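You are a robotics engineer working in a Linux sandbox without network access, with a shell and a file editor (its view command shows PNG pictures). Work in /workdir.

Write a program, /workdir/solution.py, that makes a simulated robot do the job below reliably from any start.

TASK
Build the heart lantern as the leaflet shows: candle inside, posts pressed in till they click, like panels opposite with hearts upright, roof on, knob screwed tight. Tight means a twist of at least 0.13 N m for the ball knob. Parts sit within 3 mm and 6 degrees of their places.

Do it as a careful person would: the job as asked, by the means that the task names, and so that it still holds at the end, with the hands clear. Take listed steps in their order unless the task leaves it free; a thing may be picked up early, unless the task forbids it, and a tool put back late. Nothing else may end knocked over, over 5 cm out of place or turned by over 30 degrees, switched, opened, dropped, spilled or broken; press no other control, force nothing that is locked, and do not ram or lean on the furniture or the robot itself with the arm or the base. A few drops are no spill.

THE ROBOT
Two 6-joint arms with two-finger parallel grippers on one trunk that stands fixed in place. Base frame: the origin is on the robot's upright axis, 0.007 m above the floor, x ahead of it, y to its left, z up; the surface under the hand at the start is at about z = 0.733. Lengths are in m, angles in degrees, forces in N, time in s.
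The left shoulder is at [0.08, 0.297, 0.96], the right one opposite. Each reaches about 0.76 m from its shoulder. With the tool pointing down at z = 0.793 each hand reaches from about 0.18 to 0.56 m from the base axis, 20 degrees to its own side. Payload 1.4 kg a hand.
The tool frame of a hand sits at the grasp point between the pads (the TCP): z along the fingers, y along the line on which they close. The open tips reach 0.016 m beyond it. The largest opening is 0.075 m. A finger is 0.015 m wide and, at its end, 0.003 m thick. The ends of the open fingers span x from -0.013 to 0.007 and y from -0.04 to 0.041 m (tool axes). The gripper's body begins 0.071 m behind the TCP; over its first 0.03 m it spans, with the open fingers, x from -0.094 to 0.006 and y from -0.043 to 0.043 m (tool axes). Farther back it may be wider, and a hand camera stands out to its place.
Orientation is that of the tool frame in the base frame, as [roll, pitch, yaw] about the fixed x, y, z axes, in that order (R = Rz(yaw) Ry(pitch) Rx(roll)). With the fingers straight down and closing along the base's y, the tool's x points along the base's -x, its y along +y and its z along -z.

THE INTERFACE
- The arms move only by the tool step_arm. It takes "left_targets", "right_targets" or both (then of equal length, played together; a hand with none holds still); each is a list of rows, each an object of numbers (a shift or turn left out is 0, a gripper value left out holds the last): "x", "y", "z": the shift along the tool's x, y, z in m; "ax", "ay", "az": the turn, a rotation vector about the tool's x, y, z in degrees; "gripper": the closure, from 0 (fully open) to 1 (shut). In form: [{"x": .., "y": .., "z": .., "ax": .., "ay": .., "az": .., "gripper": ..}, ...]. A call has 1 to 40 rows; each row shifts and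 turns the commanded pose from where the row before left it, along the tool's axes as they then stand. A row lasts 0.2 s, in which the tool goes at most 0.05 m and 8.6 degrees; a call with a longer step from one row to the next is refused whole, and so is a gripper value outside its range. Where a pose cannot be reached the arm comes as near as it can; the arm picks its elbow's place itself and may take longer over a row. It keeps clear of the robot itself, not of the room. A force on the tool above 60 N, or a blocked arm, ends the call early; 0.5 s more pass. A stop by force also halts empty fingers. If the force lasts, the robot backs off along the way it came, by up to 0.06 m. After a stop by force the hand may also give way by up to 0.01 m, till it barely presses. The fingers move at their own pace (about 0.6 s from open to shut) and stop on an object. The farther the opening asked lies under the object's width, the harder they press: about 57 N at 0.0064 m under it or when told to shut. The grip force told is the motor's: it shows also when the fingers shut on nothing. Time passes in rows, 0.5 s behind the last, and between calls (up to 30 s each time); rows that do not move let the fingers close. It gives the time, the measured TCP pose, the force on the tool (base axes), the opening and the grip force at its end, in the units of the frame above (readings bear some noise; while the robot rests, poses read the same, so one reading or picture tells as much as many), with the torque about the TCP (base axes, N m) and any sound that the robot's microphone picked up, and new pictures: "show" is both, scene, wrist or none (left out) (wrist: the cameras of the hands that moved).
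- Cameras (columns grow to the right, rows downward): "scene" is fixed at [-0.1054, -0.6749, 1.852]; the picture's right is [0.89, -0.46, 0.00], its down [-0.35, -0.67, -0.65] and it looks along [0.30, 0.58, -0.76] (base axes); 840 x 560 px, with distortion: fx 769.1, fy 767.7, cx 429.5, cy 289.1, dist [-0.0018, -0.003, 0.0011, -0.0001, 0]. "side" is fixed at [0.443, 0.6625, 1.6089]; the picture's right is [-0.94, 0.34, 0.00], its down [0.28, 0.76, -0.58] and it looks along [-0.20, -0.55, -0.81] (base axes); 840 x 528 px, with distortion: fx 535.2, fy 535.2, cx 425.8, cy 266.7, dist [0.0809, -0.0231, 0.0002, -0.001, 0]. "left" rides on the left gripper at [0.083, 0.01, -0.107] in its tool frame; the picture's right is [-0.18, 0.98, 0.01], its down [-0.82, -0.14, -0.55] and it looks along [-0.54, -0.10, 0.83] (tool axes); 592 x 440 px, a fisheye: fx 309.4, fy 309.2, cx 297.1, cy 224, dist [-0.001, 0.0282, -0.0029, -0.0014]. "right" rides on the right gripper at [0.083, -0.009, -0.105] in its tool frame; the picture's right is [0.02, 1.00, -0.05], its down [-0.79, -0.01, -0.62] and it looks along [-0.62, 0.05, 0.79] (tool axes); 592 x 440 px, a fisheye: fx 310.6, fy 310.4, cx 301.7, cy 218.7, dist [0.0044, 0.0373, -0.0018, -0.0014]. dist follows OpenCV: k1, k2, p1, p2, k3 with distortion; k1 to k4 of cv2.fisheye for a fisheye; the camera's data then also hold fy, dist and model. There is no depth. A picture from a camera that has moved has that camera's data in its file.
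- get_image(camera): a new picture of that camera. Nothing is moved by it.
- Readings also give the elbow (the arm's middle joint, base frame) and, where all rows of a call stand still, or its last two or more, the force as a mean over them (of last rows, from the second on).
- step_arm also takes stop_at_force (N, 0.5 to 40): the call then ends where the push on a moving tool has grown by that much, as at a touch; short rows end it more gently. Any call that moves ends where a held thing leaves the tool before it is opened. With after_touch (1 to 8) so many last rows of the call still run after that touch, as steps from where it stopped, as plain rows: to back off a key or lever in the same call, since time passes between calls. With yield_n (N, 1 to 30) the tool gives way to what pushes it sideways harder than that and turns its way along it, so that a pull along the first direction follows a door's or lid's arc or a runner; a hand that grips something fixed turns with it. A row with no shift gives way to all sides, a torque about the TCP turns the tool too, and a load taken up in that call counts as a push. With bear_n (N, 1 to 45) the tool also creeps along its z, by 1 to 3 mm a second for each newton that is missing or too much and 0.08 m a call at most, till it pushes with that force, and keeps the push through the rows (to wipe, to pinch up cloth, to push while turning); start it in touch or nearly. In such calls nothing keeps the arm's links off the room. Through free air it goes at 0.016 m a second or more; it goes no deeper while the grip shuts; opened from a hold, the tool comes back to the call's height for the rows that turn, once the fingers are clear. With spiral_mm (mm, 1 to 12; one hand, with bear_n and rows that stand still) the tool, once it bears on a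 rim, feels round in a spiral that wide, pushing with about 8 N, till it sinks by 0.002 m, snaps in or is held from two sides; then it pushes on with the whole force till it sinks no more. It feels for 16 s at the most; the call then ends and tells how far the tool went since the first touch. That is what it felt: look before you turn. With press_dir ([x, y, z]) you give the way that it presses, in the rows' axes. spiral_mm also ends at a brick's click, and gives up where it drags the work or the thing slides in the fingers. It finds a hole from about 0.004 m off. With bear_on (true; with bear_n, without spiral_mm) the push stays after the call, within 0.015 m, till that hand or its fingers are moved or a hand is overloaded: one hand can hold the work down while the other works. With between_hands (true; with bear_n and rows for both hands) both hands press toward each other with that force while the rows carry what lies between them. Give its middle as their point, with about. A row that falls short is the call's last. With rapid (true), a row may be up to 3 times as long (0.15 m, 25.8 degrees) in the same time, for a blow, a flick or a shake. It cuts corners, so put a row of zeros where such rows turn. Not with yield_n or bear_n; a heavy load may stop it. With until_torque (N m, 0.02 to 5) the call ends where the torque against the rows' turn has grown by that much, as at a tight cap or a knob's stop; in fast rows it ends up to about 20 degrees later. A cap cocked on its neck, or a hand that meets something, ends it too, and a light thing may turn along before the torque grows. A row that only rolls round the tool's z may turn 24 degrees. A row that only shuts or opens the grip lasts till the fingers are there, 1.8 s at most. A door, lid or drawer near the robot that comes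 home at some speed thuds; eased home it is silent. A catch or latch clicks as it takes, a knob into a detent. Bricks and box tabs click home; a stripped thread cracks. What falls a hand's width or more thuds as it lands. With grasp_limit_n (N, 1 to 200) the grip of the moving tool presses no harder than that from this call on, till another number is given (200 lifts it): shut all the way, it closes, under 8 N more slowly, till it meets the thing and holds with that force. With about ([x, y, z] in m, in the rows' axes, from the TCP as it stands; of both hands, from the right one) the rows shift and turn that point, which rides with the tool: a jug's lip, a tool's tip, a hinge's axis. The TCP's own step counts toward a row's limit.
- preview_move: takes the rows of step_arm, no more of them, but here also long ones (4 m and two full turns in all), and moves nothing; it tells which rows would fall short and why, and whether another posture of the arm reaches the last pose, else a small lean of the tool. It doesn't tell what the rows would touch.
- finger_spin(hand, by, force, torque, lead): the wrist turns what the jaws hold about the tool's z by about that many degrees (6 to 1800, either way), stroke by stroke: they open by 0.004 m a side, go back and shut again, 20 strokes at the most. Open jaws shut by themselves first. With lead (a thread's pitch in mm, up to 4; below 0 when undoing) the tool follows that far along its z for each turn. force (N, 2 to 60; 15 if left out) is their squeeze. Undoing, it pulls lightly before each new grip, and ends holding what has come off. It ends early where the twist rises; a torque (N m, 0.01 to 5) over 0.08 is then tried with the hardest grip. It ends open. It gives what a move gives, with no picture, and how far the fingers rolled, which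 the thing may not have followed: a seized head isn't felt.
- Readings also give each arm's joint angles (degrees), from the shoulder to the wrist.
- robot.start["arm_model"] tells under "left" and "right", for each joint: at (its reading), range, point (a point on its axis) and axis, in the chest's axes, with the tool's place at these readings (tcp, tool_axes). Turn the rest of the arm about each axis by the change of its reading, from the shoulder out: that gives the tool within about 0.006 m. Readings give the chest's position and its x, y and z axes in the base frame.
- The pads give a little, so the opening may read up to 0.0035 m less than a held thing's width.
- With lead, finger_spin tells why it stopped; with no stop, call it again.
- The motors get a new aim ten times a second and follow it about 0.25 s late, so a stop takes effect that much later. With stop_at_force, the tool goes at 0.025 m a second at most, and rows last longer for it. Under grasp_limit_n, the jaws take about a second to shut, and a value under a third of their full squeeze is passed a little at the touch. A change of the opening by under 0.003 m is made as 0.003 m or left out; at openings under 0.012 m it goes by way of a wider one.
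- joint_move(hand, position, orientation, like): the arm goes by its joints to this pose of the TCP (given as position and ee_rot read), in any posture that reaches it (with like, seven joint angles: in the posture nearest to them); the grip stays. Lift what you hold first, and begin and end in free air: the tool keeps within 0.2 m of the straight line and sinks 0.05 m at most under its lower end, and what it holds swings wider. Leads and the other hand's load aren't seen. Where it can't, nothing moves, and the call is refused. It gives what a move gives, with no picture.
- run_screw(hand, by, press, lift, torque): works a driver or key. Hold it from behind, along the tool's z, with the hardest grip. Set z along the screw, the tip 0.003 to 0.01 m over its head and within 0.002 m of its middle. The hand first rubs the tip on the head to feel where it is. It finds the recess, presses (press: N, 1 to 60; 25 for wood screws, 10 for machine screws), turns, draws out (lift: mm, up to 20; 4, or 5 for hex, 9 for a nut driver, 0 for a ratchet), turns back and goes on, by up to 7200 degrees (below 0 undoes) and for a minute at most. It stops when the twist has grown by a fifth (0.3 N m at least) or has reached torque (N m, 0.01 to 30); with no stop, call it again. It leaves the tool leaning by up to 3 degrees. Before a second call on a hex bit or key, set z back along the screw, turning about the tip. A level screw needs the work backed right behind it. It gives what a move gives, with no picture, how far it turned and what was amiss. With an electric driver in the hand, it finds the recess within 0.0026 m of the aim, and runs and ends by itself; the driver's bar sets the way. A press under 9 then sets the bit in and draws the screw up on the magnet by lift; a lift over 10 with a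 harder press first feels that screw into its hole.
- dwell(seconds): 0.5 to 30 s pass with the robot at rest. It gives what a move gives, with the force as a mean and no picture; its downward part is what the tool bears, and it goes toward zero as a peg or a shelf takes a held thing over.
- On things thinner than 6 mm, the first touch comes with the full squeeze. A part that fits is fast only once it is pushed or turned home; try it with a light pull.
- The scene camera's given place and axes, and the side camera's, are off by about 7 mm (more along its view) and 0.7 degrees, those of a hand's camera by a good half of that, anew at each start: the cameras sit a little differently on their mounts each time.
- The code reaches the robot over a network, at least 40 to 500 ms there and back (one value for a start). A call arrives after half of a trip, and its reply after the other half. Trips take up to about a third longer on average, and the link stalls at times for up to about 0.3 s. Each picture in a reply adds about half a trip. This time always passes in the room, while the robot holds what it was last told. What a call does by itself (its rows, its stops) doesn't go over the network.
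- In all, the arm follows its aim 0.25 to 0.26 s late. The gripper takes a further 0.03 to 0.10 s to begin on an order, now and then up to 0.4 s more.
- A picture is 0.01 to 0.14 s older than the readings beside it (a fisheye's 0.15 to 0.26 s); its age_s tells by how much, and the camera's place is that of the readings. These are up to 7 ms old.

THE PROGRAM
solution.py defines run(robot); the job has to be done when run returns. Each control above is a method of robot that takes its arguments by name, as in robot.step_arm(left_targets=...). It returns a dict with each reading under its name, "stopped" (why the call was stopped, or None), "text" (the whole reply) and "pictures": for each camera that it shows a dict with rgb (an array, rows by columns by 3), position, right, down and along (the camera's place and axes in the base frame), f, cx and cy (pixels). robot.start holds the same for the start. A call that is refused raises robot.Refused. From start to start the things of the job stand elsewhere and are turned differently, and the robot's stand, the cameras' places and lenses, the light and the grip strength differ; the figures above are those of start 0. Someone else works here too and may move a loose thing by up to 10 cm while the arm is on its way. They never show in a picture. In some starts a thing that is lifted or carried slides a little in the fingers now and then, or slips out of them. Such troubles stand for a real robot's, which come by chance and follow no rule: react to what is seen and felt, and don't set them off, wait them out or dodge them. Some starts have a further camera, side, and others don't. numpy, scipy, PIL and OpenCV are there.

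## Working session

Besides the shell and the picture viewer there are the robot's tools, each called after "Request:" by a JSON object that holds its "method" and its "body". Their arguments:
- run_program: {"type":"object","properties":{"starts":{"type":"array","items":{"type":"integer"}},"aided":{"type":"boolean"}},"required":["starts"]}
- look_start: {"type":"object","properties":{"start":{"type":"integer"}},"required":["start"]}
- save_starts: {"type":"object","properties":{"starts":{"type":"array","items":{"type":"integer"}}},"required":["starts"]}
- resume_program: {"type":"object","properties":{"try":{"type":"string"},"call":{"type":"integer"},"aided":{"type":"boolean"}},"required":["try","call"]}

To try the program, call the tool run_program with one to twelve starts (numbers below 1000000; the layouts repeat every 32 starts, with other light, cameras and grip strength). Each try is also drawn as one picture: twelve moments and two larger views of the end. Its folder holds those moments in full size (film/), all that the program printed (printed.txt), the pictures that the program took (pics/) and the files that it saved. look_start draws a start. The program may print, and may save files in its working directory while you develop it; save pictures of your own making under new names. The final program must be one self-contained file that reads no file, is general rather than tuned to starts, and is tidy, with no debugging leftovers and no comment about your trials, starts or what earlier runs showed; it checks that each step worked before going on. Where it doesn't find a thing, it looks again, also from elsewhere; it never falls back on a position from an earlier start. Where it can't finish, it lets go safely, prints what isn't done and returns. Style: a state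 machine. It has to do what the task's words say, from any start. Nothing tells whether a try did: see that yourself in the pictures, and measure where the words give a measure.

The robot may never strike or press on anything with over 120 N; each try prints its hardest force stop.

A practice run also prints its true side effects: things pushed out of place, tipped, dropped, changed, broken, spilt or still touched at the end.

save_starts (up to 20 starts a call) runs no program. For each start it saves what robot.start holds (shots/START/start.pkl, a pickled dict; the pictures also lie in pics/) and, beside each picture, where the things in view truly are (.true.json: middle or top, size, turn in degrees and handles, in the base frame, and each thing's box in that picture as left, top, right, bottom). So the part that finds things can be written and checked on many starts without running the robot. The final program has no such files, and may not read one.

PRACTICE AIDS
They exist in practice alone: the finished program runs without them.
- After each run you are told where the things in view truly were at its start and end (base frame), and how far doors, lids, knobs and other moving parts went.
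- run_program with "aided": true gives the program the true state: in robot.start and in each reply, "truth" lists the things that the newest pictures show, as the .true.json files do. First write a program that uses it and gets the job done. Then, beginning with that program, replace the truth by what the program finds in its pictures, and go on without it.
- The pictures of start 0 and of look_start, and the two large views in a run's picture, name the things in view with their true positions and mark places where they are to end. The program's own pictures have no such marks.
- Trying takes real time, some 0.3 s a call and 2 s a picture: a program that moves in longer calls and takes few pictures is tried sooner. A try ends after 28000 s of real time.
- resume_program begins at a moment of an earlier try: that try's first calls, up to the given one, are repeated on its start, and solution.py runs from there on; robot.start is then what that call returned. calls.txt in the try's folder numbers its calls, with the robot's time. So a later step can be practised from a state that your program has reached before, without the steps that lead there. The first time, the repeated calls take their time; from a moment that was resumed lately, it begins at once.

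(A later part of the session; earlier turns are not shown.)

```bash
cd /workdir && cat src/00_head.py src/10_geometry.py src/20_arm.py src/30_shapes.py
```

```text
"""Builds the heart lantern: candle, four posts, four panels, roof and ball knob.

The hand cameras survey the table. Edge models of the parts are fitted to their
pictures, which also measures how far the soft arms lie from their readings.
A state machine (class Job) then fetches each part, lines it up by sight, puts
it in by feel and looks whether it sits before it goes on to the next.

Lengths are in m, joint angles in degrees and rotation vectors in radians.
A pose is a 4 x 4 matrix; most functions also take stacks of poses.
"""
import copy
import itertools

import cv2
import numpy as np
from scipy.linalg import block_diag
from scipy.sparse.csgraph import dijkstra
from scipy.spatial.transform import Rotation

MM = 0.001
DEG = np.pi / 180
X, Y, Z = np.eye(3)
RANDOM = np.random.default_rng(0)


class Setback(Exception):
    """A step did not work; the text says what was seen or felt."""
# ---------------------------------------------------------------- geometry

def length(vectors):
    return np.sqrt(np.einsum("...i,...i", vectors, vectors))


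def unit(vectors):
    vectors = np.asarray(vectors)
    return vectors / (length(vectors)[..., None] + 1e-12)


def pose(place=(0, 0, 0), turn=(0, 0, 0)):
    """The pose with this origin and this rotation vector."""
    place, turn = np.asarray(place, float), np.array(turn, float)
    result = np.zeros(np.broadcast_shapes(place.shape, turn.shape)[:-1] + (4, 4))
    result[..., :3, :3] = Rotation.from_rotvec(turn.reshape(-1, 3)).as_matrix().reshape(turn.shape + (3,))
    result[..., :3, 3] = place
    result[..., 3, 3] = 1
    return result


def turned(axis, degrees):
    return pose(turn=np.multiply.outer(np.multiply(degrees, DEG), axis))


def raised(frame, height):
    return pose(np.multiply.outer(height, Z)) @ frame


def inverse(frame):
    return np.linalg.inv(frame)


def rotate(frame, vectors):
    return vectors @ np.swapaxes(frame[..., :3, :3], -1, -2)


def carry(frame, points):
    """Points (rows) of a frame, seen from that frame's parent."""
    return rotate(frame, points) + frame[..., None, :3, 3]


def nudged(frame, step):
    """The frame shifted by step[:3] and turned about its origin by step[3:], both in its parent's axes."""
    result = pose(turn=step[..., 3:]) @ frame
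    result[..., :3, 3] = frame[..., :3, 3] + step[..., :3]
    return result


def offset(start, end):
    """The step that nudges start to end."""
    turn = end[..., :3, :3] @ np.swapaxes(start[..., :3, :3], -1, -2)
    shift = end[..., :3, 3] - start[..., :3, 3]
    vector = Rotation.from_matrix(turn.reshape(-1, 3, 3)).as_rotvec()
    return np.concatenate([shift, vector.reshape(shift.shape)], -1)


def lever(pivot):
    """The matrix that makes a step about the origin out of a step about the pivot."""
    matrix = np.eye(6)
    matrix[:3, 3:] = np.cross(np.eye(3), pivot)
    return matrix


def spread(shift_mm, turn_degrees, pivot=(0, 0, 0)):
    """The matrix that makes likely steps out of six standard normal numbers."""
    return lever(pivot) * np.r_[np.ones(3) * shift_mm * MM, np.ones(3) * turn_degrees * DEG]


def pointing(yaw, tilt):
    """A tool that points down, leans by tilt toward the heading yaw, and closes level."""
    return turned(Z, yaw) @ turned(Y, 180 - np.asarray(tilt))


def heading(frame):
    return np.arctan2(frame[..., 1, 0], frame[..., 0, 0]) / DEG


def lean(frame):
    return np.arccos(np.clip(frame[..., 2, 2], -1, 1)) / DEG


def grid(*axes):
    """All combinations of the given values, one to a row."""
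    return np.stack(np.meshgrid(*axes, indexing="ij"), -1).reshape(-1, len(axes)).astype(float)


class Box:
    """A solid that hides things and is in the way; pad rounds it off outward."""

    def __init__(self, frame, low, high, pad=0.0):
        self.frame = frame @ pose(np.add(low, high) / 2)
        self.inward = inverse(self.frame)
        self.half = np.abs(np.subtract(high, low)) / 2
        self.pad = pad

    def distance(self, points):
        outside = np.abs(carry(self.inward, points)) - self.half
        return length(np.maximum(outside, 0)) + np.minimum(outside.max(-1), 0) - self.pad

    def depth(self, eye, rays):
        """How far each ray from the eye runs before it meets the box."""
        origin, rays = carry(self.inward, eye[None]).T, self.inward[:3, :3] @ rays.T + 1e-9
        wall = np.sign(rays) * (self.half[:, None] - 0.2 * MM)
        enter, leave = ((-wall - origin) / rays).max(0), ((wall - origin) / rays).min(0)
        return np.where((enter < leave) & (enter > 0), enter, np.inf)


def free_depth(boxes, eye, rays):
    return np.min([box.depth(eye, rays) for box in boxes], 0)
# ---------------------------------------------------------------- arms

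FULL_GAP = 0.075
# A finger's cross sections in tool axes (mm): z, far edge x, near edge x, thickness.
FINGER = np.array([(14.5, -7.5, 6, 3), (7, -13.5, 6, 4), (-2, -20.5, 6.5, 5.5), (-12, -27, 7, 7.5),
                   (-24, -35, 8, 12), (-38, -44, 9, 17), (-54, -54, 10, 22), (-68, -63, 11, 23)])
# Balls that fill the gripper's body and motor (mm): x, y, z, radius.
BODY = np.r_[grid((-72, -44, -16), (-21, 21), (-92,), (25,)), grid((-84, -44, -4), (-33, 0, 33), (-81, -102), (13,)),
             grid((-44,), (0,), (-135, -170), (32,))]
LINK_RADIUS = 0.048
# What is unknown about an arm: each joint's zero and gain, the wrist's sag and slack under
# load, the shoulder's pose and the tool's pose.
ERROR_MEAN = np.r_[np.zeros(12), 0.4, 0.3, 0.2, 0.04, 0.04, 0, 0, 0, 0, 0, -0.9 * DEG, np.zeros(7)]
ERROR_SIZE = np.r_[0.4, 0.5, 0.7, 2, 1.5, 2, np.full(6, 0.08), np.full(3, 0.4), np.full(3, 0.1),
                   np.diag(spread((8, 2.5, 3), (0.2, 0.5, 0.3))), np.diag(spread(2, (0.3, 0.3, 1.3)))]
JOINT_PLAY = np.array([0.12, 0.05, 0.06, 0.1, 0.1, 0.1])


class Arm:
    """One arm: its kinematics, its bulk, its camera, and how it stands now."""

    def __init__(self, name, start):
        model, joints, chest = start["arm_model"][name], [0, 1, 3, 4, 5, 6], np.array(start["chest position"])
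        self.name = name
        self.side = 1 if name == "left" else -1
        self.rest = np.array(model["at"])[joints]
        self.limits = np.array(model["range"])[joints]
        self.pivots = np.array(model["point"])[joints] + chest
        self.axes = unit(np.array(model["axis"])[joints])
        self.tool = pose(model["tcp"] + chest, Rotation.from_matrix(np.transpose(model["tool_axes"])).as_rotvec())
        along = np.linalg.lstsq(self.axes[4:].T, self.pivots[5] - self.pivots[4], rcond=None)[0]
        self.pivots[4:] = self.pivots[4] + along[0] * self.axes[4]
        self.pivots[0, 2] = self.pivots[1, 2]
        self.wrist = carry(inverse(self.tool), self.pivots[4:5])[0]
        self.lengths = length(np.diff(self.pivots[:5], axis=0))
        plain = self.plain_angles(self.tool)[0]
        self.signs = np.sign(self.plain_angles(self.forward(self.rest + 1))[0] - plain)
        self.zeros = self.rest - self.signs * plain
        self.read(start)
        self.command = self.reading
        camera = start["pictures"][name]
        view = Rotation.from_matrix(np.transpose([camera["right"], camera["down"], camera["along"]]))
        self.mount = inverse(self.reading) @ pose(camera["position"], view.as_rotvec())
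        self.lens = Lens(camera)
        self.play = np.zeros(6)

    def read(self, reply):
        turn = Rotation.from_euler("xyz", reply[self.name + "_ee_rot"], degrees=True)
        self.reading = pose(reply[self.name + "_position"], turn.as_rotvec())
        self.angles = self.solve(self.reading)[0]
        self.gap = reply[self.name + "_finger_gap"]
        self.force = np.array(reply[self.name + "_wrist_force"])
        self.torque = np.array(reply[self.name + "_moment"])

    def links(self, angles):
        """How each link has moved from the rest posture."""
        turns = pose(self.pivots, self.axes * (angles - self.rest)[..., None] * DEG) @ pose(-self.pivots)
        return list(itertools.accumulate(np.moveaxis(turns, -3, 0), np.matmul))

    def forward(self, angles):
        return self.links(angles)[-1] @ self.tool

    def plain_angles(self, tool):
        """The joint angles counted from the upright, and how far the wrist lies out of reach."""
        shoulder, upper, fore, hand = self.lengths
        wrist = tool[..., :3, :3] @ self.wrist + tool[..., :3, 3] - self.pivots[0]
        swing = np.arctan2(wrist[..., 1], wrist[..., 0])
        cos, sin = np.cos(swing)[..., None], np.sin(swing)[..., None]
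        outward = tool[..., 0, :3] * cos + tool[..., 1, :3] * sin
        across = tool[..., 1, :3] * cos - tool[..., 0, :3] * sin
        pitch = np.arctan2(outward[..., 2], -tool[..., 2, 2])
        out = length(wrist[..., :2]) - shoulder - hand * np.sin(pitch)
        up = wrist[..., 2] + hand * np.cos(pitch)
        span = np.hypot(out, up)
        bend = np.arccos(np.clip((span ** 2 - upper ** 2 - fore ** 2) / (2 * upper * fore), -1, 1))
        lift = np.arctan2(out, up) - np.arctan2(fore * np.sin(bend), upper + fore * np.cos(bend))
        angles = [swing, lift, bend, np.pi - pitch - lift - bend, np.arcsin(np.clip(across[..., 2], -1, 1)),
                  np.arctan2(across[..., 0], across[..., 1])]
        return np.stack(angles, -1) / DEG, np.maximum(span - upper - fore, 0)

    def solve(self, tool):
        """The joint angles for a tool pose, and how many degrees they keep from their limits."""
        plain, beyond = self.plain_angles(tool)
        angles = plain * self.signs + self.zeros
        room = np.minimum(angles - self.limits[:, 0], self.limits[:, 1] - angles)
        room[..., 2] -= 15 + beyond / MM
        return angles, room.min(-1)

    def true_pose(self, angles, errors, play=0.0):
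        """Where the tool is when the joints read these angles."""
        links = self.links(angles)
        weight = carry(links[-1] @ self.tool, np.array([[-0.042, 0, -0.12]]))
        load = np.concatenate([9.8 * np.cross(weight - carry(links[j], self.pivots[j:j + 1]),
                                              rotate(links[j], self.axes[j:j + 1]))[..., 2] for j in (3, 4, 5)], -1)
        zero, gain, sag, slack, stand, mount = np.split(errors, [6, 12, 15, 18, 24], -1)
        bent = angles + play + zero + gain * (angles - self.rest) / 50
        bent[..., 3:] += sag * load + slack * np.tanh(load / 0.03)
        shoulder = nudged(pose(self.pivots[0]), stand) @ pose(-self.pivots[0])
        return shoulder @ self.forward(bent) @ pose(mount[..., :3], mount[..., 3:])

    def hand_balls(self, gap):
        """Balls (x, y, z, radius in tool axes) that fill the fingers, the body and the camera."""
        balls = [(x, side * (gap / MM + thick) / 2, z, thick / 2) for z, far, near, thick in FINGER
                 for x in np.linspace(far + thick / 2, near - thick / 2, 4) for side in (1, -1)]
        camera = self.mount[:3, 3] / MM + (2, 0, -16)
        rod = np.linspace((-5, 0, -125, 9), (*camera, 9), 5)
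        return np.r_[balls, BODY, rod, [(*camera, 23)]] * MM

    def link_centres(self, angles):
        """Points along the upper arm, the forearm and the wrist."""
        links = self.links(angles)
        return np.concatenate([carry(links[j], np.linspace(self.pivots[j + 1], self.pivots[j], count, endpoint=False))
                               for j, count in ((1, 3), (2, 5), (3, 1))], -2)

    def boxes(self, angles, tool, gap, pad=0.0):
        solids = [((-95, -44, -113), (7, 44, -70)), ((-72, -28, -190), (-16, 28, -113))]
        for (z, far, near, thick), end in zip(FINGER[1::2], np.r_[16, FINGER[1::2, 0]]):
            solids += [((far, side * gap / MM / 2, z), (near, side * (gap / MM / 2 + thick), end)) for side in (1, -1)]
        camera = self.mount[:3, 3] / MM
        solids += [(camera - (14, 15, 31), camera + (17, 15, 1)), ((-16, -10, -132), (camera[0], 10, -120))]
        boxes = [Box(tool, *np.multiply(solid, MM), pad) for solid in solids]
        half = np.full(3, 0.7 * LINK_RADIUS)
        return boxes + [Box(pose(centre), -half, half, pad + 0.2 * LINK_RADIUS) for centre in self.link_centres(angles)]
# ---------------------------------------------------------------- shapes

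SIDES = ((X, Y), (Y, -X), (-X, -Y), (-Y, X))
# The kit's measures in mm; each kit is some percent larger or smaller as a whole.
BASE_HALF, BASE_TOP, RING_RADIUS, RING_TOP, SOCKET_SPAN = 68, 24, 27, 31, 50
TENON, POST_TOP, PANEL_TOP, ROOF_TOP, STUD_TOP, KNOB_MIDDLE = 12, 132, 117, 61.5, 72, 12.65


def compass(count):
    return turned(Z, np.arange(count) * 360 / count)[:, :3, 0]


class Shape:
    """What a kind of part looks like, in mm about the middle of its foot.

    edges: rows of point, direction, the normals of two faces, radius and straightness;
        with a radius, the edge is the outline of a cylinder (straight) or a ball about the point.
    patches: for each colour, rows of point and normal.
    core: points that show a colour however the part is turned.
    """

    def __init__(self, name, period, pad=0):
        self.name, self.period, self.pad = name, period, pad
        self.edges, self.patches, self.core, self.solids = np.zeros((0, 14)), {}, [], []

    def edge(self, point, direction, face, other_face, radius=0, straight=0):
        self.edges = np.vstack([self.edges, np.r_[point, direction, face, other_face, radius, straight]])

    def line(self, start, end, face, other_face, count):
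        for point in np.linspace(start, end, count + 2)[1:-1]:
            self.edge(point, unit(end - start), face, other_face)

    def circle(self, radius, z, face, count, rim=False):
        for out in compass(count):
            self.edge(out * radius + Z * z, np.cross(Z, out), face, out if rim else face)

    def block(self, half_x, half_y, low, high, counts, middle=(0, 0, 0)):
        half = np.array([half_x, half_y, 0])
        for (out, along), count in zip(SIDES, counts[1::-1] * 2):
            first, second = middle + (out - along) * half, middle + (out + along) * half
            self.line(first + Z * high, second + Z * high, Z, out, count)
            self.line(first + Z * low, second + Z * low, -Z, out, count // 2)
            self.line(second + Z * low, second + Z * high, out, along, counts[2])
        self.solids.append((middle - half + Z * low, middle + half + Z * high))

    def patch(self, colour, points, normals):
        rows = np.hstack(np.broadcast_arrays(np.atleast_2d(points), normals))
        self.patches[colour] = np.vstack([self.patches.get(colour, np.zeros((0, 6))), rows])


def base_shape():
    shape = Shape("base", 90)
    shape.block(BASE_HALF, BASE_HALF, 0, BASE_TOP, (22, 22, 3))
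    for out, along in SIDES:
        socket = (out + along) * SOCKET_SPAN + Z * BASE_TOP
        for u, v in SIDES:
            shape.line(socket + (u - v) * 6.5, socket + (u + v) * 6.5, Z, Z, 2)
        shape.patch("wood", [out * 63 + along * k + Z * BASE_TOP for k in (-30, 0, 30, 63)], Z)
    shape.circle(RING_RADIUS - 3, RING_TOP, Z, 24)
    shape.circle(RING_RADIUS, RING_TOP, Z, 24)
    shape.patch("brass", compass(8) * (RING_RADIUS - 1.5) + Z * RING_TOP, Z)
    shape.core = [("wood", out * 56 + Z * BASE_TOP) for out in compass(8)] + [("wood", Z * BASE_TOP)]
    return shape


def candle_shape():
    shape = Shape("candle", 0, pad=6)
    shape.circle(22, 56.2, Z, 36, rim=True)
    shape.circle(22, 0, -Z, 36, rim=True)
    for z, way in grid(np.linspace(6, 50, 10), (1, -1)):
        shape.edge(Z * z, Z * way, Z, Z, 22, 1)
    shape.patch("cream", compass(8) * 17 + Z * 56, Z)
    for z in (14, 42):
        shape.patch("cream", compass(8) * 22 + Z * z, compass(8))
    shape.core = [("cream", Z * z) for z in (10, 25)] + [("cream", out * 15 + Z * 48) for out in compass(4)]
    shape.solids = [((-15.5, -15.5, 1), (15.5, 15.5, 55)), ((-3, -3, 55), (3, 3, 78))]
    return shape


def post_shape():
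    shape = Shape("post", 90)
    low, top = Z * TENON, Z * POST_TOP
    for out, along in SIDES:
        shape.line((out + along) * 10 + low, (out + along) * 10 + top, out, along, 14)
        shape.line(out * 4.8 - along * 3 + top, out * 4.8 + along * 3 + top, Z, Z, 1)
        for way in (along, -along):
            lip, corner = out * 10 + way * 3, (out + way) * 10
            shape.line(lip + low, lip + top, out, out, 7)
            shape.line(lip + top, corner + top, Z, out, 2)
            shape.line(lip + low, corner + low, -Z, out, 2)
            shape.line(lip + top, lip - out * 5.2 + top, Z, Z, 1)
            shape.patch("wood", [out * 10 + way * 6 + Z * z for z in (20, 75, 127)], out)
        shape.patch("wood", (out + along) * 6 + top, Z)
    shape.core = [("wood", Z * z) for z in (25, 60, 95, 125)]
    shape.solids = [((-10, -10, TENON), (10, 10, POST_TOP)), ((-6, -6, 0), (6, 6, TENON))]
    return shape


def panel_shape(colour, hearts):
    """hearts: the x and z of each cut-out's tip, and its half width."""
    shape = Shape(colour + " panel", 180)
    shape.block(44, 2, 0, PANEL_TOP, (18, 1, 14))
    for face in (Y, -Y):
        for x, z, half in hearts:
            t = np.outer(np.linspace(0.8, 2.3, half // 4), (1, -1)).reshape(-1, 1) + (0, 0.01)
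            height = 17 + 13 * np.cos(t) - 5 * np.cos(2 * t) - 2 * np.cos(3 * t) - np.cos(4 * t)
            curve = np.stack([x + half * np.sin(t) ** 3, 0 * t, z + half * height / 16], -1) + face * 2
            for point, further in curve:
                shape.edge(point, unit(further - point), face, face)
        shape.patch(colour, np.r_[grid((-36, -12, 12, 36), (0,), (110,)), grid((-36, 36), (0,), (28, 62)),
                                  grid((-24, 0, 24), (0,), (100,))] + face * 2, face)
    shape.patch("wood", grid((-36, -18, 0, 18, 36), (0,), (PANEL_TOP,)), Z)
    shape.core = [("edge", Z * PANEL_TOP), (colour, Z * 106)]
    return shape


def roof_shape():
    shape = Shape("roof", 90)
    shape.block(70.8, 70.8, 2, 15, (22, 22, 1))
    shape.block(18, 18, 39.7, ROOF_TOP, (6, 6, 3))
    for out, along in SIDES:
        slope = unit(out + 2 * Z)
        shape.line((out - along) * 65 + Z * 15, (out + along) * 65 + Z * 15, slope, slope, 14)
        shape.patch("slate", [out * 52 + along * k + Z * 22 for k in (-40, 0, 40)], slope)
        shape.patch("wood", [out * 68 + along * k + Z * 15 for k in (-35, 35)], Z)
        shape.patch("wood", (out + along) * 11 + Z * ROOF_TOP, Z)
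        shape.core += [("slate", out * 48 + Z * 24), ("wood", out * 11 + Z * 58)]
    shape.solids += [((-half, -half, 15), (half, half, 15 + (65 - half) * 0.52)) for half in (30, 42, 54)]
    shape.solids.append(((-2, -2, ROOF_TOP), (2, 2, STUD_TOP)))
    return shape


def knob_shape():
    shape = Shape("knob", 0, pad=6)
    ways = unit(np.delete(grid(*[(-1, 0, 1)] * 3), 13, 0))
    for way in ways:
        shape.edge(Z * KNOB_MIDDLE, way, Z, Z, 15)
    shape.patch("red", ways * 12 + Z * KNOB_MIDDLE, ways)
    shape.core = [("red", Z * 9)]
    shape.solids = [((-8, -8, 5), (8, 8, 21))]
    return shape


def post_rack_shape():
    shape = Shape("post rack", 180)
    shape.block(115, 30, 0, 21, (26, 8, 2))
    shape.patch("pine", grid((-108, -60, 0, 60, 108), (-22, 22), (21,)), Z)
    shape.core = [("pine", out * 14 + Z * 21) for out in compass(4)]
    return shape


def panel_rack_shape():
    shape = Shape("panel rack", 180)
    shape.block(100, 55, 0, 8, (20, 12, 0))
    for slot, side in grid((-82.5, -27.5, 27.5, 82.5), (-8, 8)):
        for out in (X, -X):
            rib = X * (slot + side) + out * 5 + Z * 28
            shape.line(rib - Y * 55, rib + Y * 55, Z, out, 5)
        shape.patch("pine", grid((slot + side,), (-50, 50), (28,)), Z)
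        shape.solids.append(((slot + side - 5, -55, 8), (slot + side + 5, 55, 28)))
    shape.core = [("pine", out * 50 + Z * 15) for out in compass(8)]
    return shape


def finger_shape():
    """The outline of the wide open fingers as their own camera sees it, in tool axes."""
    shape = Shape("fingers", 0)
    far = np.c_[(-9.9, -13.4, -17.9, -21.9, -25.8, -29.6, -33.5, -37.4, -41.3), np.zeros(9),
                (11, 7, 2, -4, -10, -16, -22, -28, -34)]
    back = np.c_[np.full(13, 6), (3.1, 3.8, 4.7, 5.5, 6.4, 7.4, 9.7, 12.2, 14.7, 17.2, 19.7, 22.1, 23.2),
                 (12, 8, 3, -2, -7, -12, -18, -24, -30, -36, -42, -48, -54)]
    for outline, side in itertools.product((far, back), (1, -1)):
        points = (outline + Y * FULL_GAP / MM / 2) * (1, side, 1)
        for point, direction in zip(points, unit(np.gradient(points, axis=0))):
            shape.edge(point, direction, X, X)
    return shape


BASE, CANDLE, POST, ROOF, KNOB = base_shape(), candle_shape(), post_shape(), roof_shape(), knob_shape()
PINK_PANEL = panel_shape("pink", [(-18, 69, 14), (18, 69, 14), (0, 28.5, 14)])
GREY_PANEL = panel_shape("grey", [(0, 30.5, 28)])
PANELS = (PINK_PANEL, GREY_PANEL)
POST_RACK, PANEL_RACK, FINGERS = post_rack_shape(), panel_rack_shape(), finger_shape()
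```

```bash
cd /workdir && cat src/40_vision.py src/50_world.py
```

```text
# ---------------------------------------------------------------- seeing

# Colours: log(red / green) and log(blue / green) after white balance, their spreads,
# and the least log brightness against the picture's usual one.
COLOURS = {"board": (-0.095, 0.09, 0.045, 0.04, -0.8), "wood": (0.31, -0.27, 0.11, 0.17, -3),
           "pine": (0.12, -0.22, 0.06, 0.09, -0.8), "cream": (0.02, -0.125, 0.07, 0.07, -0.4),
           "pink": (0.55, 0.17, 0.14, 0.12, -3), "grey": (0.07, -0.025, 0.08, 0.05, -0.9),
           "slate": (0, 0.045, 0.04, 0.04, -0.5), "red": (1.35, 0.2, 0.33, 0.4, -3),
           "brass": (0.23, -0.56, 0.1, 0.17, -0.6)}
WIDEST_VIEW = 58 * DEG
COARSE = 4


class Lens:
    """A hand camera's fisheye."""

    def __init__(self, camera):
        self.focal = np.float32([camera["f"], camera["fy"]])
        self.centre = np.float32([camera["cx"], camera["cy"]])
        self.bend = np.float32([*camera["dist"][::-1], 1])
        self.white = np.zeros(2)
        self.size = np.array(camera["rgb"].shape[1::-1])
        columns, rows = (np.arange(0, count, COARSE) + (COARSE - 1) / 2 for count in self.size)
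        flat = (np.stack(np.meshgrid(columns, rows), -1) - self.centre) / self.focal
        angle = length(flat)
        for _ in range(8):
            angle = length(flat) / np.polyval(self.bend, angle ** 2)
        self.coarse_rays = np.dstack([unit(flat) * np.sin(angle)[..., None], np.cos(angle)])

    def pixels(self, points):
        """Where points given in the camera's axes appear."""
        radius = np.hypot(points[..., 0], points[..., 1]) + 1e-9
        angle = np.arctan2(radius, points[..., 2])
        gain = angle * np.polyval(self.bend, np.minimum(angle ** 2, 2.5)) / radius
        return points[..., :2] * gain[..., None] * self.focal + self.centre

    def shows(self, points, pixels):
        column, row = pixels[..., 0], pixels[..., 1]
        return ((column > 4) & (column < self.size[0] - 5) & (row > 4) & (row < self.size[1] - 5)
                & (points[..., 2] > np.cos(WIDEST_VIEW) * length(points)))


class Picture:
    """A hand camera's picture. The World sets where it was taken from and what blocks its view."""

    def __init__(self, arm, rgb):
        self.arm, self.lens, self.rgb = arm, arm.lens, rgb
        self.camera = arm.mount
        self.depth = np.full(self.lens.coarse_rays.shape[:2], np.inf)
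        soft = cv2.GaussianBlur(rgb.astype(np.float32), (0, 0), 1.1)
        dx, dy = cv2.Sobel(soft, -1, 1, 0) / 8, cv2.Sobel(soft, -1, 0, 1) / 8
        xx, yy, xy = (cv2.GaussianBlur(np.einsum("...i,...i", *pair), (0, 0), 0.8)
                      for pair in ((dx, dx), (dy, dy), (dx, dy)))
        noise = 4 + 4 * np.median(xx + yy)
        self.grain = (np.dstack([yy - xx, -2 * xy]) / (xx + yy + noise)[..., None] * 127).astype(np.int8)
        red, green, blue = cv2.split(np.log(soft + 4))
        self.tint = np.float16(np.dstack([red - green, blue - green, green - np.percentile(green[::4, ::4], 70)]))

    def block(self, boxes):
        """Notes how far the camera sees in each direction before it meets one of the boxes."""
        eye, rays = self.camera[:3, 3], rotate(self.camera, self.lens.coarse_rays.reshape(-1, 3))
        depth = np.full(len(rays), np.inf)
        for box in boxes:
            toward = box.frame[:3, 3] - eye
            clear = toward @ toward - box.half @ box.half
            near = np.flatnonzero(rays @ toward > (np.sqrt(clear) if clear > 0 else -np.inf))
            depth[near] = np.minimum(depth[near], box.depth(eye, rays[near]))
        self.depth = depth.reshape(self.depth.shape)

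    def sample(self, image, points):
        """The image's values at points in the camera's axes, their pixels, and how well each is in sight."""
        pixels = self.lens.pixels(points)
        seen = self.lens.shows(points, pixels)
        column, row = (((pixels[..., k] + 0.5) * seen).astype(np.intp) for k in (0, 1))
        distance = length(points)
        seen &= self.depth[row // COARSE, column // COARSE] > distance - 6 * MM
        return image[row, column].astype(np.float32), pixels, seen * np.minimum(0.3 / distance, 1) ** 2

    def colour_match(self, colour, points):
        tint, _, seen = self.sample(self.tint, points)
        tint[..., :2] -= self.lens.white
        red, blue, red_spread, blue_spread, darkest = COLOURS[colour]
        miss = (((tint[..., 0] - red) / red_spread) ** 2 + ((tint[..., 1] - blue) / blue_spread) ** 2
                + (np.minimum(tint[..., 2] - darkest, 0) / 0.15) ** 2)
        return 1 / (1 + (miss / 3) ** 2), seen

    def edge_match(self, points, directions):
        grain, pixels, seen = self.sample(self.grain, points)
        u, v = np.moveaxis(unit(self.lens.pixels(points + directions * MM) - pixels), -1, 0)
        return (grain[..., 0] * (u * u - v * v) + grain[..., 1] * 2 * u * v) / 127, seen

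    def nearest_edges(self, pixels, normals, reach):
        """How far along each normal the likeliest edge lies, in pixels, and its contrast."""
        steps = np.arange(-reach - 2, reach + 2.01, 0.5)
        across = pixels[:, None] + normals[:, None] * steps[:, None]
        along = (normals[:, ::-1] * (1, -1))[:, None]
        profile = np.mean([cv2.remap(self.rgb, (across + along * k).astype(np.float32), None, cv2.INTER_CUBIC,
                                     borderMode=cv2.BORDER_REPLICATE) for k in (-1.5, -0.5, 0.5, 1.5)], 0)
        kernel = np.array([[-0.4, -1, -0.9, 0, 0.9, 1, 0.4]]) / 4.1
        contrast, slope = (length(cv2.filter2D(values, -1, kernel, borderType=cv2.BORDER_REPLICATE))
                           for values in (profile, (profile / 100) ** 2.2))
        before, here, after = slope[:, 2:-4], slope[:, 3:-3], slope[:, 4:-2]
        steps, contrast = steps[3:-3], contrast[:, 3:-3] * ((here >= before) & (here > after))
        best = np.arange(len(pixels)), (np.sqrt(contrast) * np.exp(-(steps / reach) ** 2)).argmax(1)
        between = (before[best] - after[best]) / (before[best] - 2 * here[best] + after[best] - 1e-9) / 4
        return steps[best[1]] + np.clip(between, -1, 1), contrast[best]


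def outline(edges, scale, frames):
    """Edge points and directions of a shape posed in a camera's axes, and which of them face it."""
    edges, frames = edges.astype(np.float32), frames.astype(np.float32)
    size = np.float32(scale * MM)
    points, directions = carry(frames, edges[:, :3] * size), rotate(frames, edges[:, 3:6])
    eye = -np.einsum("...ij,...i", frames[..., :3, :3], frames[..., :3, 3])
    heights = [eye @ normals.T - (edges[:, :3] * normals).sum(1) * size for normals in (edges[:, 6:9], edges[:, 9:12])]
    facing = np.maximum(*heights) > 0.15 * length(points)
    curved = edges[:, 12] > 0
    if curved.any():
        radius, middle, axis = edges[curved, 12] * size, points[..., curved, :], directions[..., curved, :]
        sideways = np.cross(axis, middle)
        distance = np.where(edges[curved, 13] > 0, length(sideways), length(middle))
        facing[..., curved] = length(sideways) > 1.5 * radius
        widening = np.maximum(1 - (radius / (distance + 1e-9)) ** 2, 0.1) ** -0.5
        points[..., curved, :] += unit(sideways) * (radius * widening)[..., None]
    return points, directions, facing


def likeness(shape, scale, frames, pictures, thin=1):
    """For each pose, from 0 to 1: how well the pictures show the shape's edges and colours there."""
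    sums = np.zeros((2, 2, len(frames)))
    for picture in pictures:
        local = (inverse(picture.camera) @ frames).astype(np.float32)
        points, directions, facing = outline(shape.edges[::thin], scale, local)
        match, seen = picture.edge_match(points, directions)
        sums[0] += (match * seen * facing).sum(1) * thin, (seen * facing).sum(1) * thin
        for colour, patches in shape.patches.items():
            points = carry(local, np.float32(patches[:, :3] * scale * MM))
            match, seen = picture.colour_match(colour, points)
            seen *= (rotate(local, np.float32(patches[:, 3:])) * unit(points)).sum(-1) < -0.15
            sums[1] += (match * seen).sum(1), seen.sum(1)
    doubt = np.sqrt(len(pictures)) / 2
    edges, colours = sums[0, 0] / (sums[0, 1] + 4 * doubt), sums[1, 0] / (sums[1, 1] + doubt)
    return (edges + 0.25) * (colours + 0.25) / 1.25 ** 2


def search(shape, scale, seeds, steps, pictures, rounds=7):
    """The likeliest pose near the seeds and its likeness; steps is the spread of the first round."""
    frames, thin = seeds, 1 + 2 * (len(shape.edges) > 100)
    for count in range(rounds):
        best = frames[np.argsort(-likeness(shape, scale, frames, pictures, thin))[:max(24 >> count, 4)]]
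        jitter = RANDOM.standard_normal((240, 6)) @ steps.T * 0.7 ** count
        frames = np.r_[best, nudged(np.resize(best, (240, 4, 4)), jitter)]
    scores = likeness(shape, scale, frames, pictures)
    return frames[scores.argmax()], scores.max()


def evidence_at(feature, points, pictures):
    """For each point, the share of the pictures that show a colour there, or one level "edge"."""
    total = count = 0
    for picture in pictures:
        inward = inverse(picture.camera)
        local = np.float32(carry(inward, points))[:, None]
        if feature == "edge":
            match, seen = picture.edge_match(local, np.float32(rotate(inward, compass(20)[:10])))
        else:
            match, seen = picture.colour_match(feature, local)
        total, count = total + match * seen, count + seen
    return (total / (count + 0.2 * np.sqrt(len(pictures)))).max(1)


def detect(shape, scale, spots, pictures, tilt=0.0):
    """The likeliest pose of a shape that stands on one of the spots, and its likeness."""
    shares = 1
    for count, (feature, point) in enumerate(shape.core, 1):
        shares = shares * (0.3 + evidence_at(feature, spots + point * scale * MM, pictures))
        keep = np.argsort(-shares)[:200 if count == len(shape.core) else 6000]
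        spots, shares = spots[keep], shares[keep]
    seeds = (pose(spots)[:, None] @ turned(Z, np.arange(0, shape.period or 1, 10))).reshape(-1, 4, 4)
    return search(shape, scale, seeds, spread((3, 3, 2), (tilt, tilt, 4)), pictures)
# ---------------------------------------------------------------- what is known

KIT = (BASE, CANDLE, *[POST] * 4, *PANELS * 2, ROOF, KNOB, POST_RACK, PANEL_RACK)
TABLE = grid(np.arange(0.13, 0.76, 0.005), np.arange(-0.66, 0.66, 0.005), (0,))
PLATFORM = Box(pose(), (-0.1, -0.41, 0.79), (0.164, 0.41, 0.868))
TRUNK = Box(pose(), (-0.11, -0.06, 0.8), (0.02, 0.06, 1.7))
ROUGH_LEVEL = 0.748
RECOGNISED = 0.35  # the least likeness of a part that is found
DOUBTFUL, SURE = 0.45, 0.85  # shares of a part's edges that lie on edges in the pictures


class Part:
    """A thing of the kit. Its pose counts from its holder (an arm's tool or the lantern's base), if any."""

    def __init__(self, shape, columns):
        self.shape, self.columns = shape, columns
        self.pose = None
        self.holder = None
        self.seat = None


class Moment:
    """Pictures, and how both arms stood when they were taken."""

    def __init__(self, arms, pictures):
        self.pictures = pictures
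        self.angles = {arm: arm.angles for arm in arms}
        self.gaps = {arm: arm.gap for arm in arms}
        self.play = {arm: np.zeros(6) for arm in arms}


class World:
    """One joint estimate of the kit's scale, the arms' errors and the parts' poses."""

    def __init__(self, arms):
        self.arms = arms
        count = len(ERROR_MEAN)
        self.columns = {arm: slice(1 + k * count, 1 + (k + 1) * count) for k, arm in enumerate(arms)}
        first = 1 + 2 * count
        self.parts = [Part(shape, slice(first + 6 * k, first + 6 * k + 6)) for k, shape in enumerate(KIT)]
        self.base = self.parts[0]
        self.scale = 1.0
        self.errors = {arm: ERROR_MEAN.copy() for arm in arms}
        self.first_doubt = np.diag(np.r_[0.06, ERROR_SIZE, ERROR_SIZE, np.full(6 * len(KIT), 0.01)] ** 2)
        self.doubt = self.first_doubt.copy()
        self.level = ROUGH_LEVEL
        self.board = None

    def known(self):
        return [part for part in self.parts if part.pose is not None]

    def hand(self, arm, moment=None):
        angles, play = (moment.angles[arm], moment.play[arm]) if moment else (arm.angles, arm.play)
        return arm.true_pose(angles, self.errors[arm], play)

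    def place(self, part, moment=None):
        if part.holder in self.arms:
            return self.hand(part.holder, moment) @ part.pose
        return part.holder.pose @ part.pose if part.holder else part.pose

    def reading_for(self, arm, tool):
        """What the arm has to read for its tool to be truly there."""
        reading = tool
        for _ in range(3):
            angles = arm.solve(reading)[0]
            reading = tool @ inverse(arm.true_pose(angles, self.errors[arm], arm.play)) @ arm.forward(angles)
        return reading

    def put(self, part, frame, steps, holder=None):
        """Takes a part to be at this pose, whatever was known of it."""
        part.pose, part.holder = frame, holder
        self.doubt[part.columns] = self.doubt[:, part.columns] = 0
        self.loosen(part, steps)

    def loosen(self, part, steps):
        self.doubt[part.columns, part.columns] += steps @ steps.T + 1e-10 * np.eye(6)

    def part_boxes(self, part, frame):
        size = self.scale * MM
        return [Box(frame, *np.multiply(solid, size), part.shape.pad * size) for solid in part.shape.solids]

    def blockers(self, moment, but=None):
        boxes = [PLATFORM]
        for arm in self.arms:
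            boxes += arm.boxes(moment.angles[arm], self.hand(arm, moment), moment.gaps[arm])
        for part in self.known():
            if but is None or but not in (part, part.holder):
                boxes += self.part_boxes(part, self.place(part, moment))
        return boxes

    def views(self, moments, but=None):
        """The moments' pictures, each with its camera's pose and the depth to all known things but one."""
        for moment in moments:
            boxes = self.blockers(moment, but)
            for picture in moment.pictures:
                picture.camera = self.hand(picture.arm, moment) @ picture.arm.mount
                picture.block(boxes)
        return [picture for moment in moments for picture in moment.pictures]

    def fit(self, moments, reaches=(6, 4, 3, 2, 2), hints=None):
        """Updates the estimate so that the parts' edges fall on those in the pictures.

        Each round looks for edges within its reach, in pixels. With hints (for each picture,
        a pose in its camera's axes) the base is drawn toward those instead.
        Returns for each part the share of its visible edges that agree with the pictures.
        """
        size = len(self.doubt)
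        prior = block_diag(np.linalg.inv(self.doubt), np.diag(np.tile(JOINT_PLAY ** -2.0, 2 * len(moments))))
        plays = {key: slice(size + 6 * k, size + 6 * k + 6)
                 for k, key in enumerate(itertools.product(moments, self.arms))}
        moved = np.r_[np.zeros(size), np.concatenate([moment.play[arm] for moment, arm in plays])]
        for reach in reaches:
            curvature, pull = prior.copy(), -prior @ moved
            hits = {part: [] for part in self.parts}
            for moment in moments:
                holders = {arm: self.hand_rates(arm, moment, plays[moment, arm], len(moved)) for arm in self.arms}
                holders[None] = pose(), 0
                holders[self.base] = self.base.pose, lever(self.base.pose[:3, 3]) @ np.eye(len(moved))[self.base.columns]
                for part, rates, misses, weights, chain, agree in self.evidence(moment, holders, reach, hints):
                    curvature += chain.T @ (rates.T * weights @ rates) @ chain
                    pull += chain.T @ (rates.T @ (weights * misses))
                    hits[part].extend(agree)
            step = np.linalg.solve(curvature, pull)
            moved += step
            self.scale += step[0]
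            for arm in self.arms:
                self.errors[arm] = self.errors[arm] + step[self.columns[arm]]
            for part in self.known():
                part.pose = nudged(part.pose, step[part.columns])
            for (moment, arm), columns in plays.items():
                moment.play[arm] = moved[columns].copy()
        self.doubt = np.linalg.inv(curvature)[:size, :size]
        self.doubt = (self.doubt + self.doubt.T) / 2
        return {part: sum(agree) / (len(agree) + 2) for part, agree in hits.items()}

    def hand_rates(self, arm, moment, play_columns, width):
        """The hand's pose, and its step about the base frame's origin for each unknown."""
        trials = self.errors[arm] + np.r_[np.zeros((1, len(ERROR_MEAN))), np.eye(len(ERROR_MEAN)) * 1e-5]
        tools = arm.true_pose(moment.angles[arm], trials, moment.play[arm])
        rates = np.zeros((6, width))
        rates[:, self.columns[arm]] = lever(tools[0, :3, 3]) @ offset(tools[0], tools[1:]).T / 1e-5
        rates[:, play_columns] = rates[:, self.columns[arm]][:, :6]
        return tools[0], rates

    def evidence(self, moment, holders, reach, hints):
        """For each part in each picture: its edges' misses, and how they hang on the unknowns."""
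        boxes = self.blockers(moment)
        for picture in moment.pictures:
            tool, camera_rates = holders[picture.arm]
            camera, lens, parts = tool @ picture.arm.mount, picture.lens, self.known()
            parents = [holders[part.holder] for part in parts]
            outlines = [outline(part.shape.edges, self.scale, inverse(camera) @ parent @ part.pose)
                        for part, (parent, _) in zip(parts, parents)]
            points = np.concatenate([points for points, _, _ in outlines])
            free = free_depth(boxes, camera[:3, 3], rotate(camera, unit(points))) > length(points) - 2 * MM
            free = np.split(free & lens.shows(points, lens.pixels(points)),
                            np.cumsum([len(part.shape.edges) for part in parts]))
            for part, (parent, parent_rates), (points, directions, facing), seen in zip(parts, parents, outlines, free):
                seen = seen & facing
                if seen.sum() < 6:
                    continue
                points, frame = points[seen].astype(float), parent @ part.pose
                pixels = lens.pixels(points)
                normals = unit(lens.pixels(points + directions[seen] * 1e-4) - pixels)[:, ::-1] * (-1, 1)
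                slopes = np.stack([((lens.pixels(points + axis * 1e-5) - pixels) * normals).sum(1) / 1e-5
                                   for axis in camera[:3, :3]], 1)
                if hints:
                    hinted = lens.pixels(outline(part.shape.edges, 1, hints[picture])[0][seen])
                    misses, contrast = ((hinted - pixels) * normals).sum(1), 4
                else:
                    misses, contrast = picture.nearest_edges(pixels, normals, reach)
                weights = (np.minimum(contrast / 10, 1) ** 2 / (1 + (4 * misses / reach) ** 2)
                           / (0.4 ** 2 + (0.4 * MM * length(slopes)) ** 2))
                arms = rotate(frame, part.shape.edges[seen, :3] * MM)
                growth = (carry(camera, points) - frame[:3, 3]) / self.scale
                rates = np.c_[slopes, np.cross(frame[:3, 3] + arms * self.scale, slopes), (growth * slopes).sum(1)]
                chain = np.r_[parent_rates - camera_rates, np.eye(1, camera_rates.shape[1])]
                chain[:6, part.columns] = lever(frame[:3, 3]) @ np.kron(np.eye(2), parent[:3, :3])
                yield part, rates, misses, weights, chain, (np.abs(misses) < 0.6 + 0.2 * MM * length(slopes)) & (contrast > 2.5)

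    def saved(self, moment):
        return self.scale, dict(self.errors), self.doubt.copy(), dict(moment.play), [part.pose for part in self.parts]

    def restore(self, saved, moment):
        self.scale, self.errors, self.doubt, moment.play, poses = map(copy.copy, saved)
        for part, frame in zip(self.parts, poses):
            part.pose = frame

    def update(self, moment, watched):
        """Takes in new pictures; watched gives, for the parts that matter now, how they may have moved.

        Returns those of them that are not there.
        """
        for arm in self.arms:
            self.doubt[self.columns[arm], self.columns[arm]] += np.diag((0.01 * ERROR_SIZE) ** 2)
        for part in self.known():
            self.loosen(part, watched.get(part, spread((0.2, 0.2, 0.05), (0.01, 0.01, 0.1))))
        before = self.saved(moment)
        agreement = self.fit([moment])
        missing = []
        for part, steps in watched.items():
            part.score = agreement[part], 0
            if agreement[part] > SURE:
                continue
            frame, fitted = self.place(part, moment), self.saved(moment)
            parent = frame @ inverse(part.pose)
            other, score = search(part.shape, self.scale, frame[None], 4 * np.kron(np.eye(2), parent[:3, :3]) @ steps,
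                                  self.views([moment], but=part))
            self.restore(before, moment)
            part.pose = inverse(parent) @ other
            self.loosen(part, 2 * steps)
            jumped = self.saved(moment)
            second = self.fit([moment], (4, 3, 2, 2))
            part.score = agreement[part], second[part], score
            if second[part] > agreement[part] + 0.05:
                before, agreement = jumped, second
            else:
                self.restore(fitted, moment)
            if agreement[part] < DOUBTFUL or score < RECOGNISED - 0.1:
                missing.append(part)
        if missing:
            self.restore(before, moment)
        for arm in self.arms:
            arm.play = moment.play[arm]
        self.level = self.base.pose[2, 3]
        return missing

    def calibrate(self, moments):
        """Finds the base in each picture by itself, and from that the arms' errors."""
        found = {}
        for moment in moments:
            picture, = self.views([moment])
            frame = detect(BASE, 1, TABLE + Z * self.level, [picture], tilt=1.5)[0]
            steps = spread(1.5, 1.5)
            steps[:3, 2] = (frame[:3, 3] - picture.camera[:3, 3]) * 0.04
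            frame, score = search(BASE, 1, frame[None], steps, [picture])
            if score > RECOGNISED:
                found[moment] = frame
        if len(found) < 4:
            raise Setback("the base is not in sight")
        frames = np.array(list(found.values()))
        middle = frames[length(frames[:, None, :2, 3] - frames[:, :2, 3]).sum(1).argmin()]
        hints = {}
        for moment, frame in found.items():
            if length(frame[:2, 3] - middle[:2, 3]) < 0.08:
                frame = frame @ turned(Z, 90 * np.round((heading(middle) - heading(frame)) / 90))
                hints[moment.pictures[0]] = inverse(moment.pictures[0].camera) @ frame
        moments = [moment for moment in found if moment.pictures[0] in hints]
        self.put(self.base, pose((*middle[:2, 3], self.level)) @ turned(Z, heading(middle)),
                 spread((40, 40, 10), (0, 0, 10)))
        doubt = self.doubt.copy()
        self.fit(moments, (400, 100, 30, 10, 10), hints)
        self.doubt = doubt.copy()
        self.fit(moments, (8, 5, 3, 2))
        self.doubt = doubt
        self.level = self.base.pose[2, 3]

    def find(self, part, moments, spots=TABLE):
        """Looks for a part that stands loose on one of the spots; tells whether it is there."""
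        part.pose = part.holder = None
        spots = spots + Z * (self.level + 8 * MM * (part.shape in (POST, *PANELS)))
        for other in self.known():
            if {part.shape, other.shape}.isdisjoint((POST_RACK, PANEL_RACK)):
                box = self.part_boxes(other, self.place(other))[0]
                spots = spots[box.distance(spots + Z * 10 * MM) > 8 * MM]
        frame, score = detect(part.shape, self.scale, spots, self.views(moments))
        part.score = score
        if score > RECOGNISED:
            tilt = {ROOF: 3, POST: 1, PINK_PANEL: 1, GREY_PANEL: 1, CANDLE: 1}.get(part.shape, 0.1)
            self.put(part, frame, spread(4, (tilt, tilt, 4)))
        return part.pose is not None

    def find_board(self, moments):
        """The board that the kit lies on, as a flat box."""
        blue = evidence_at("board", TABLE + Z * self.level, self.views(moments)) > 0.5
        mask = np.uint8(blue).reshape(len(np.unique(TABLE[:, 0])), -1)
        spots = TABLE[cv2.morphologyEx(mask, cv2.MORPH_OPEN, np.ones((4, 4))).ravel() > 0]
        if len(spots):
            middle, size, angle = cv2.minAreaRect(np.float32(spots[:, :2]))
            half = np.r_[size, 0] / 2
            self.board = Box(pose((*middle, self.level)) @ turned(Z, angle), -half, half)


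def calibrate_camera(arm, pictures):
    """Takes the camera's place on the hand, and its white balance, from the wide open fingers."""
    picture = Picture(arm, np.mean([picture.rgb for picture in pictures], 0).astype(np.uint8))
    steps = spread(3, 0.2, arm.mount[:3, 3])
    frame = search(FINGERS, 1, pose(grid(*[np.arange(-9, 10, 1.5) * MM] * 3)), steps / 4, [picture])[0]

    def pixels(numbers, ahead=0.0):
        points = (FINGERS.edges[:, :3] + FINGERS.edges[:, 3:6] * ahead) * MM
        return arm.lens.pixels(carry(inverse(arm.mount) @ nudged(pose(), steps @ numbers), points))

    numbers = np.linalg.solve(steps, offset(pose(), frame))
    for reach in (4, 3, 2, 2):
        here = pixels(numbers)
        normals = unit(pixels(numbers, 0.1) - here)[:, ::-1] * (-1, 1)
        misses, contrast = picture.nearest_edges(here, normals, reach)
        weights = 3 * np.minimum(contrast / 10, 1) ** 2 / (1 + (4 * misses / reach) ** 2)
        rates = np.array([((pixels(numbers + step) - here) * normals).sum(1) / 0.01 for step in np.eye(6) * 0.01])
        numbers += np.linalg.solve(rates * weights @ rates.T + np.eye(6), rates @ (weights * misses) - numbers)
    arm.mount = inverse(nudged(pose(), steps @ numbers)) @ arm.mount
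    backs = grid((8,), (-48, -45, -42, 42, 45, 48), np.arange(-54, -34, 3)) * MM
    arm.lens.white = np.median(picture.sample(picture.tint, carry(inverse(arm.mount), backs))[0], 0)[:2]
```

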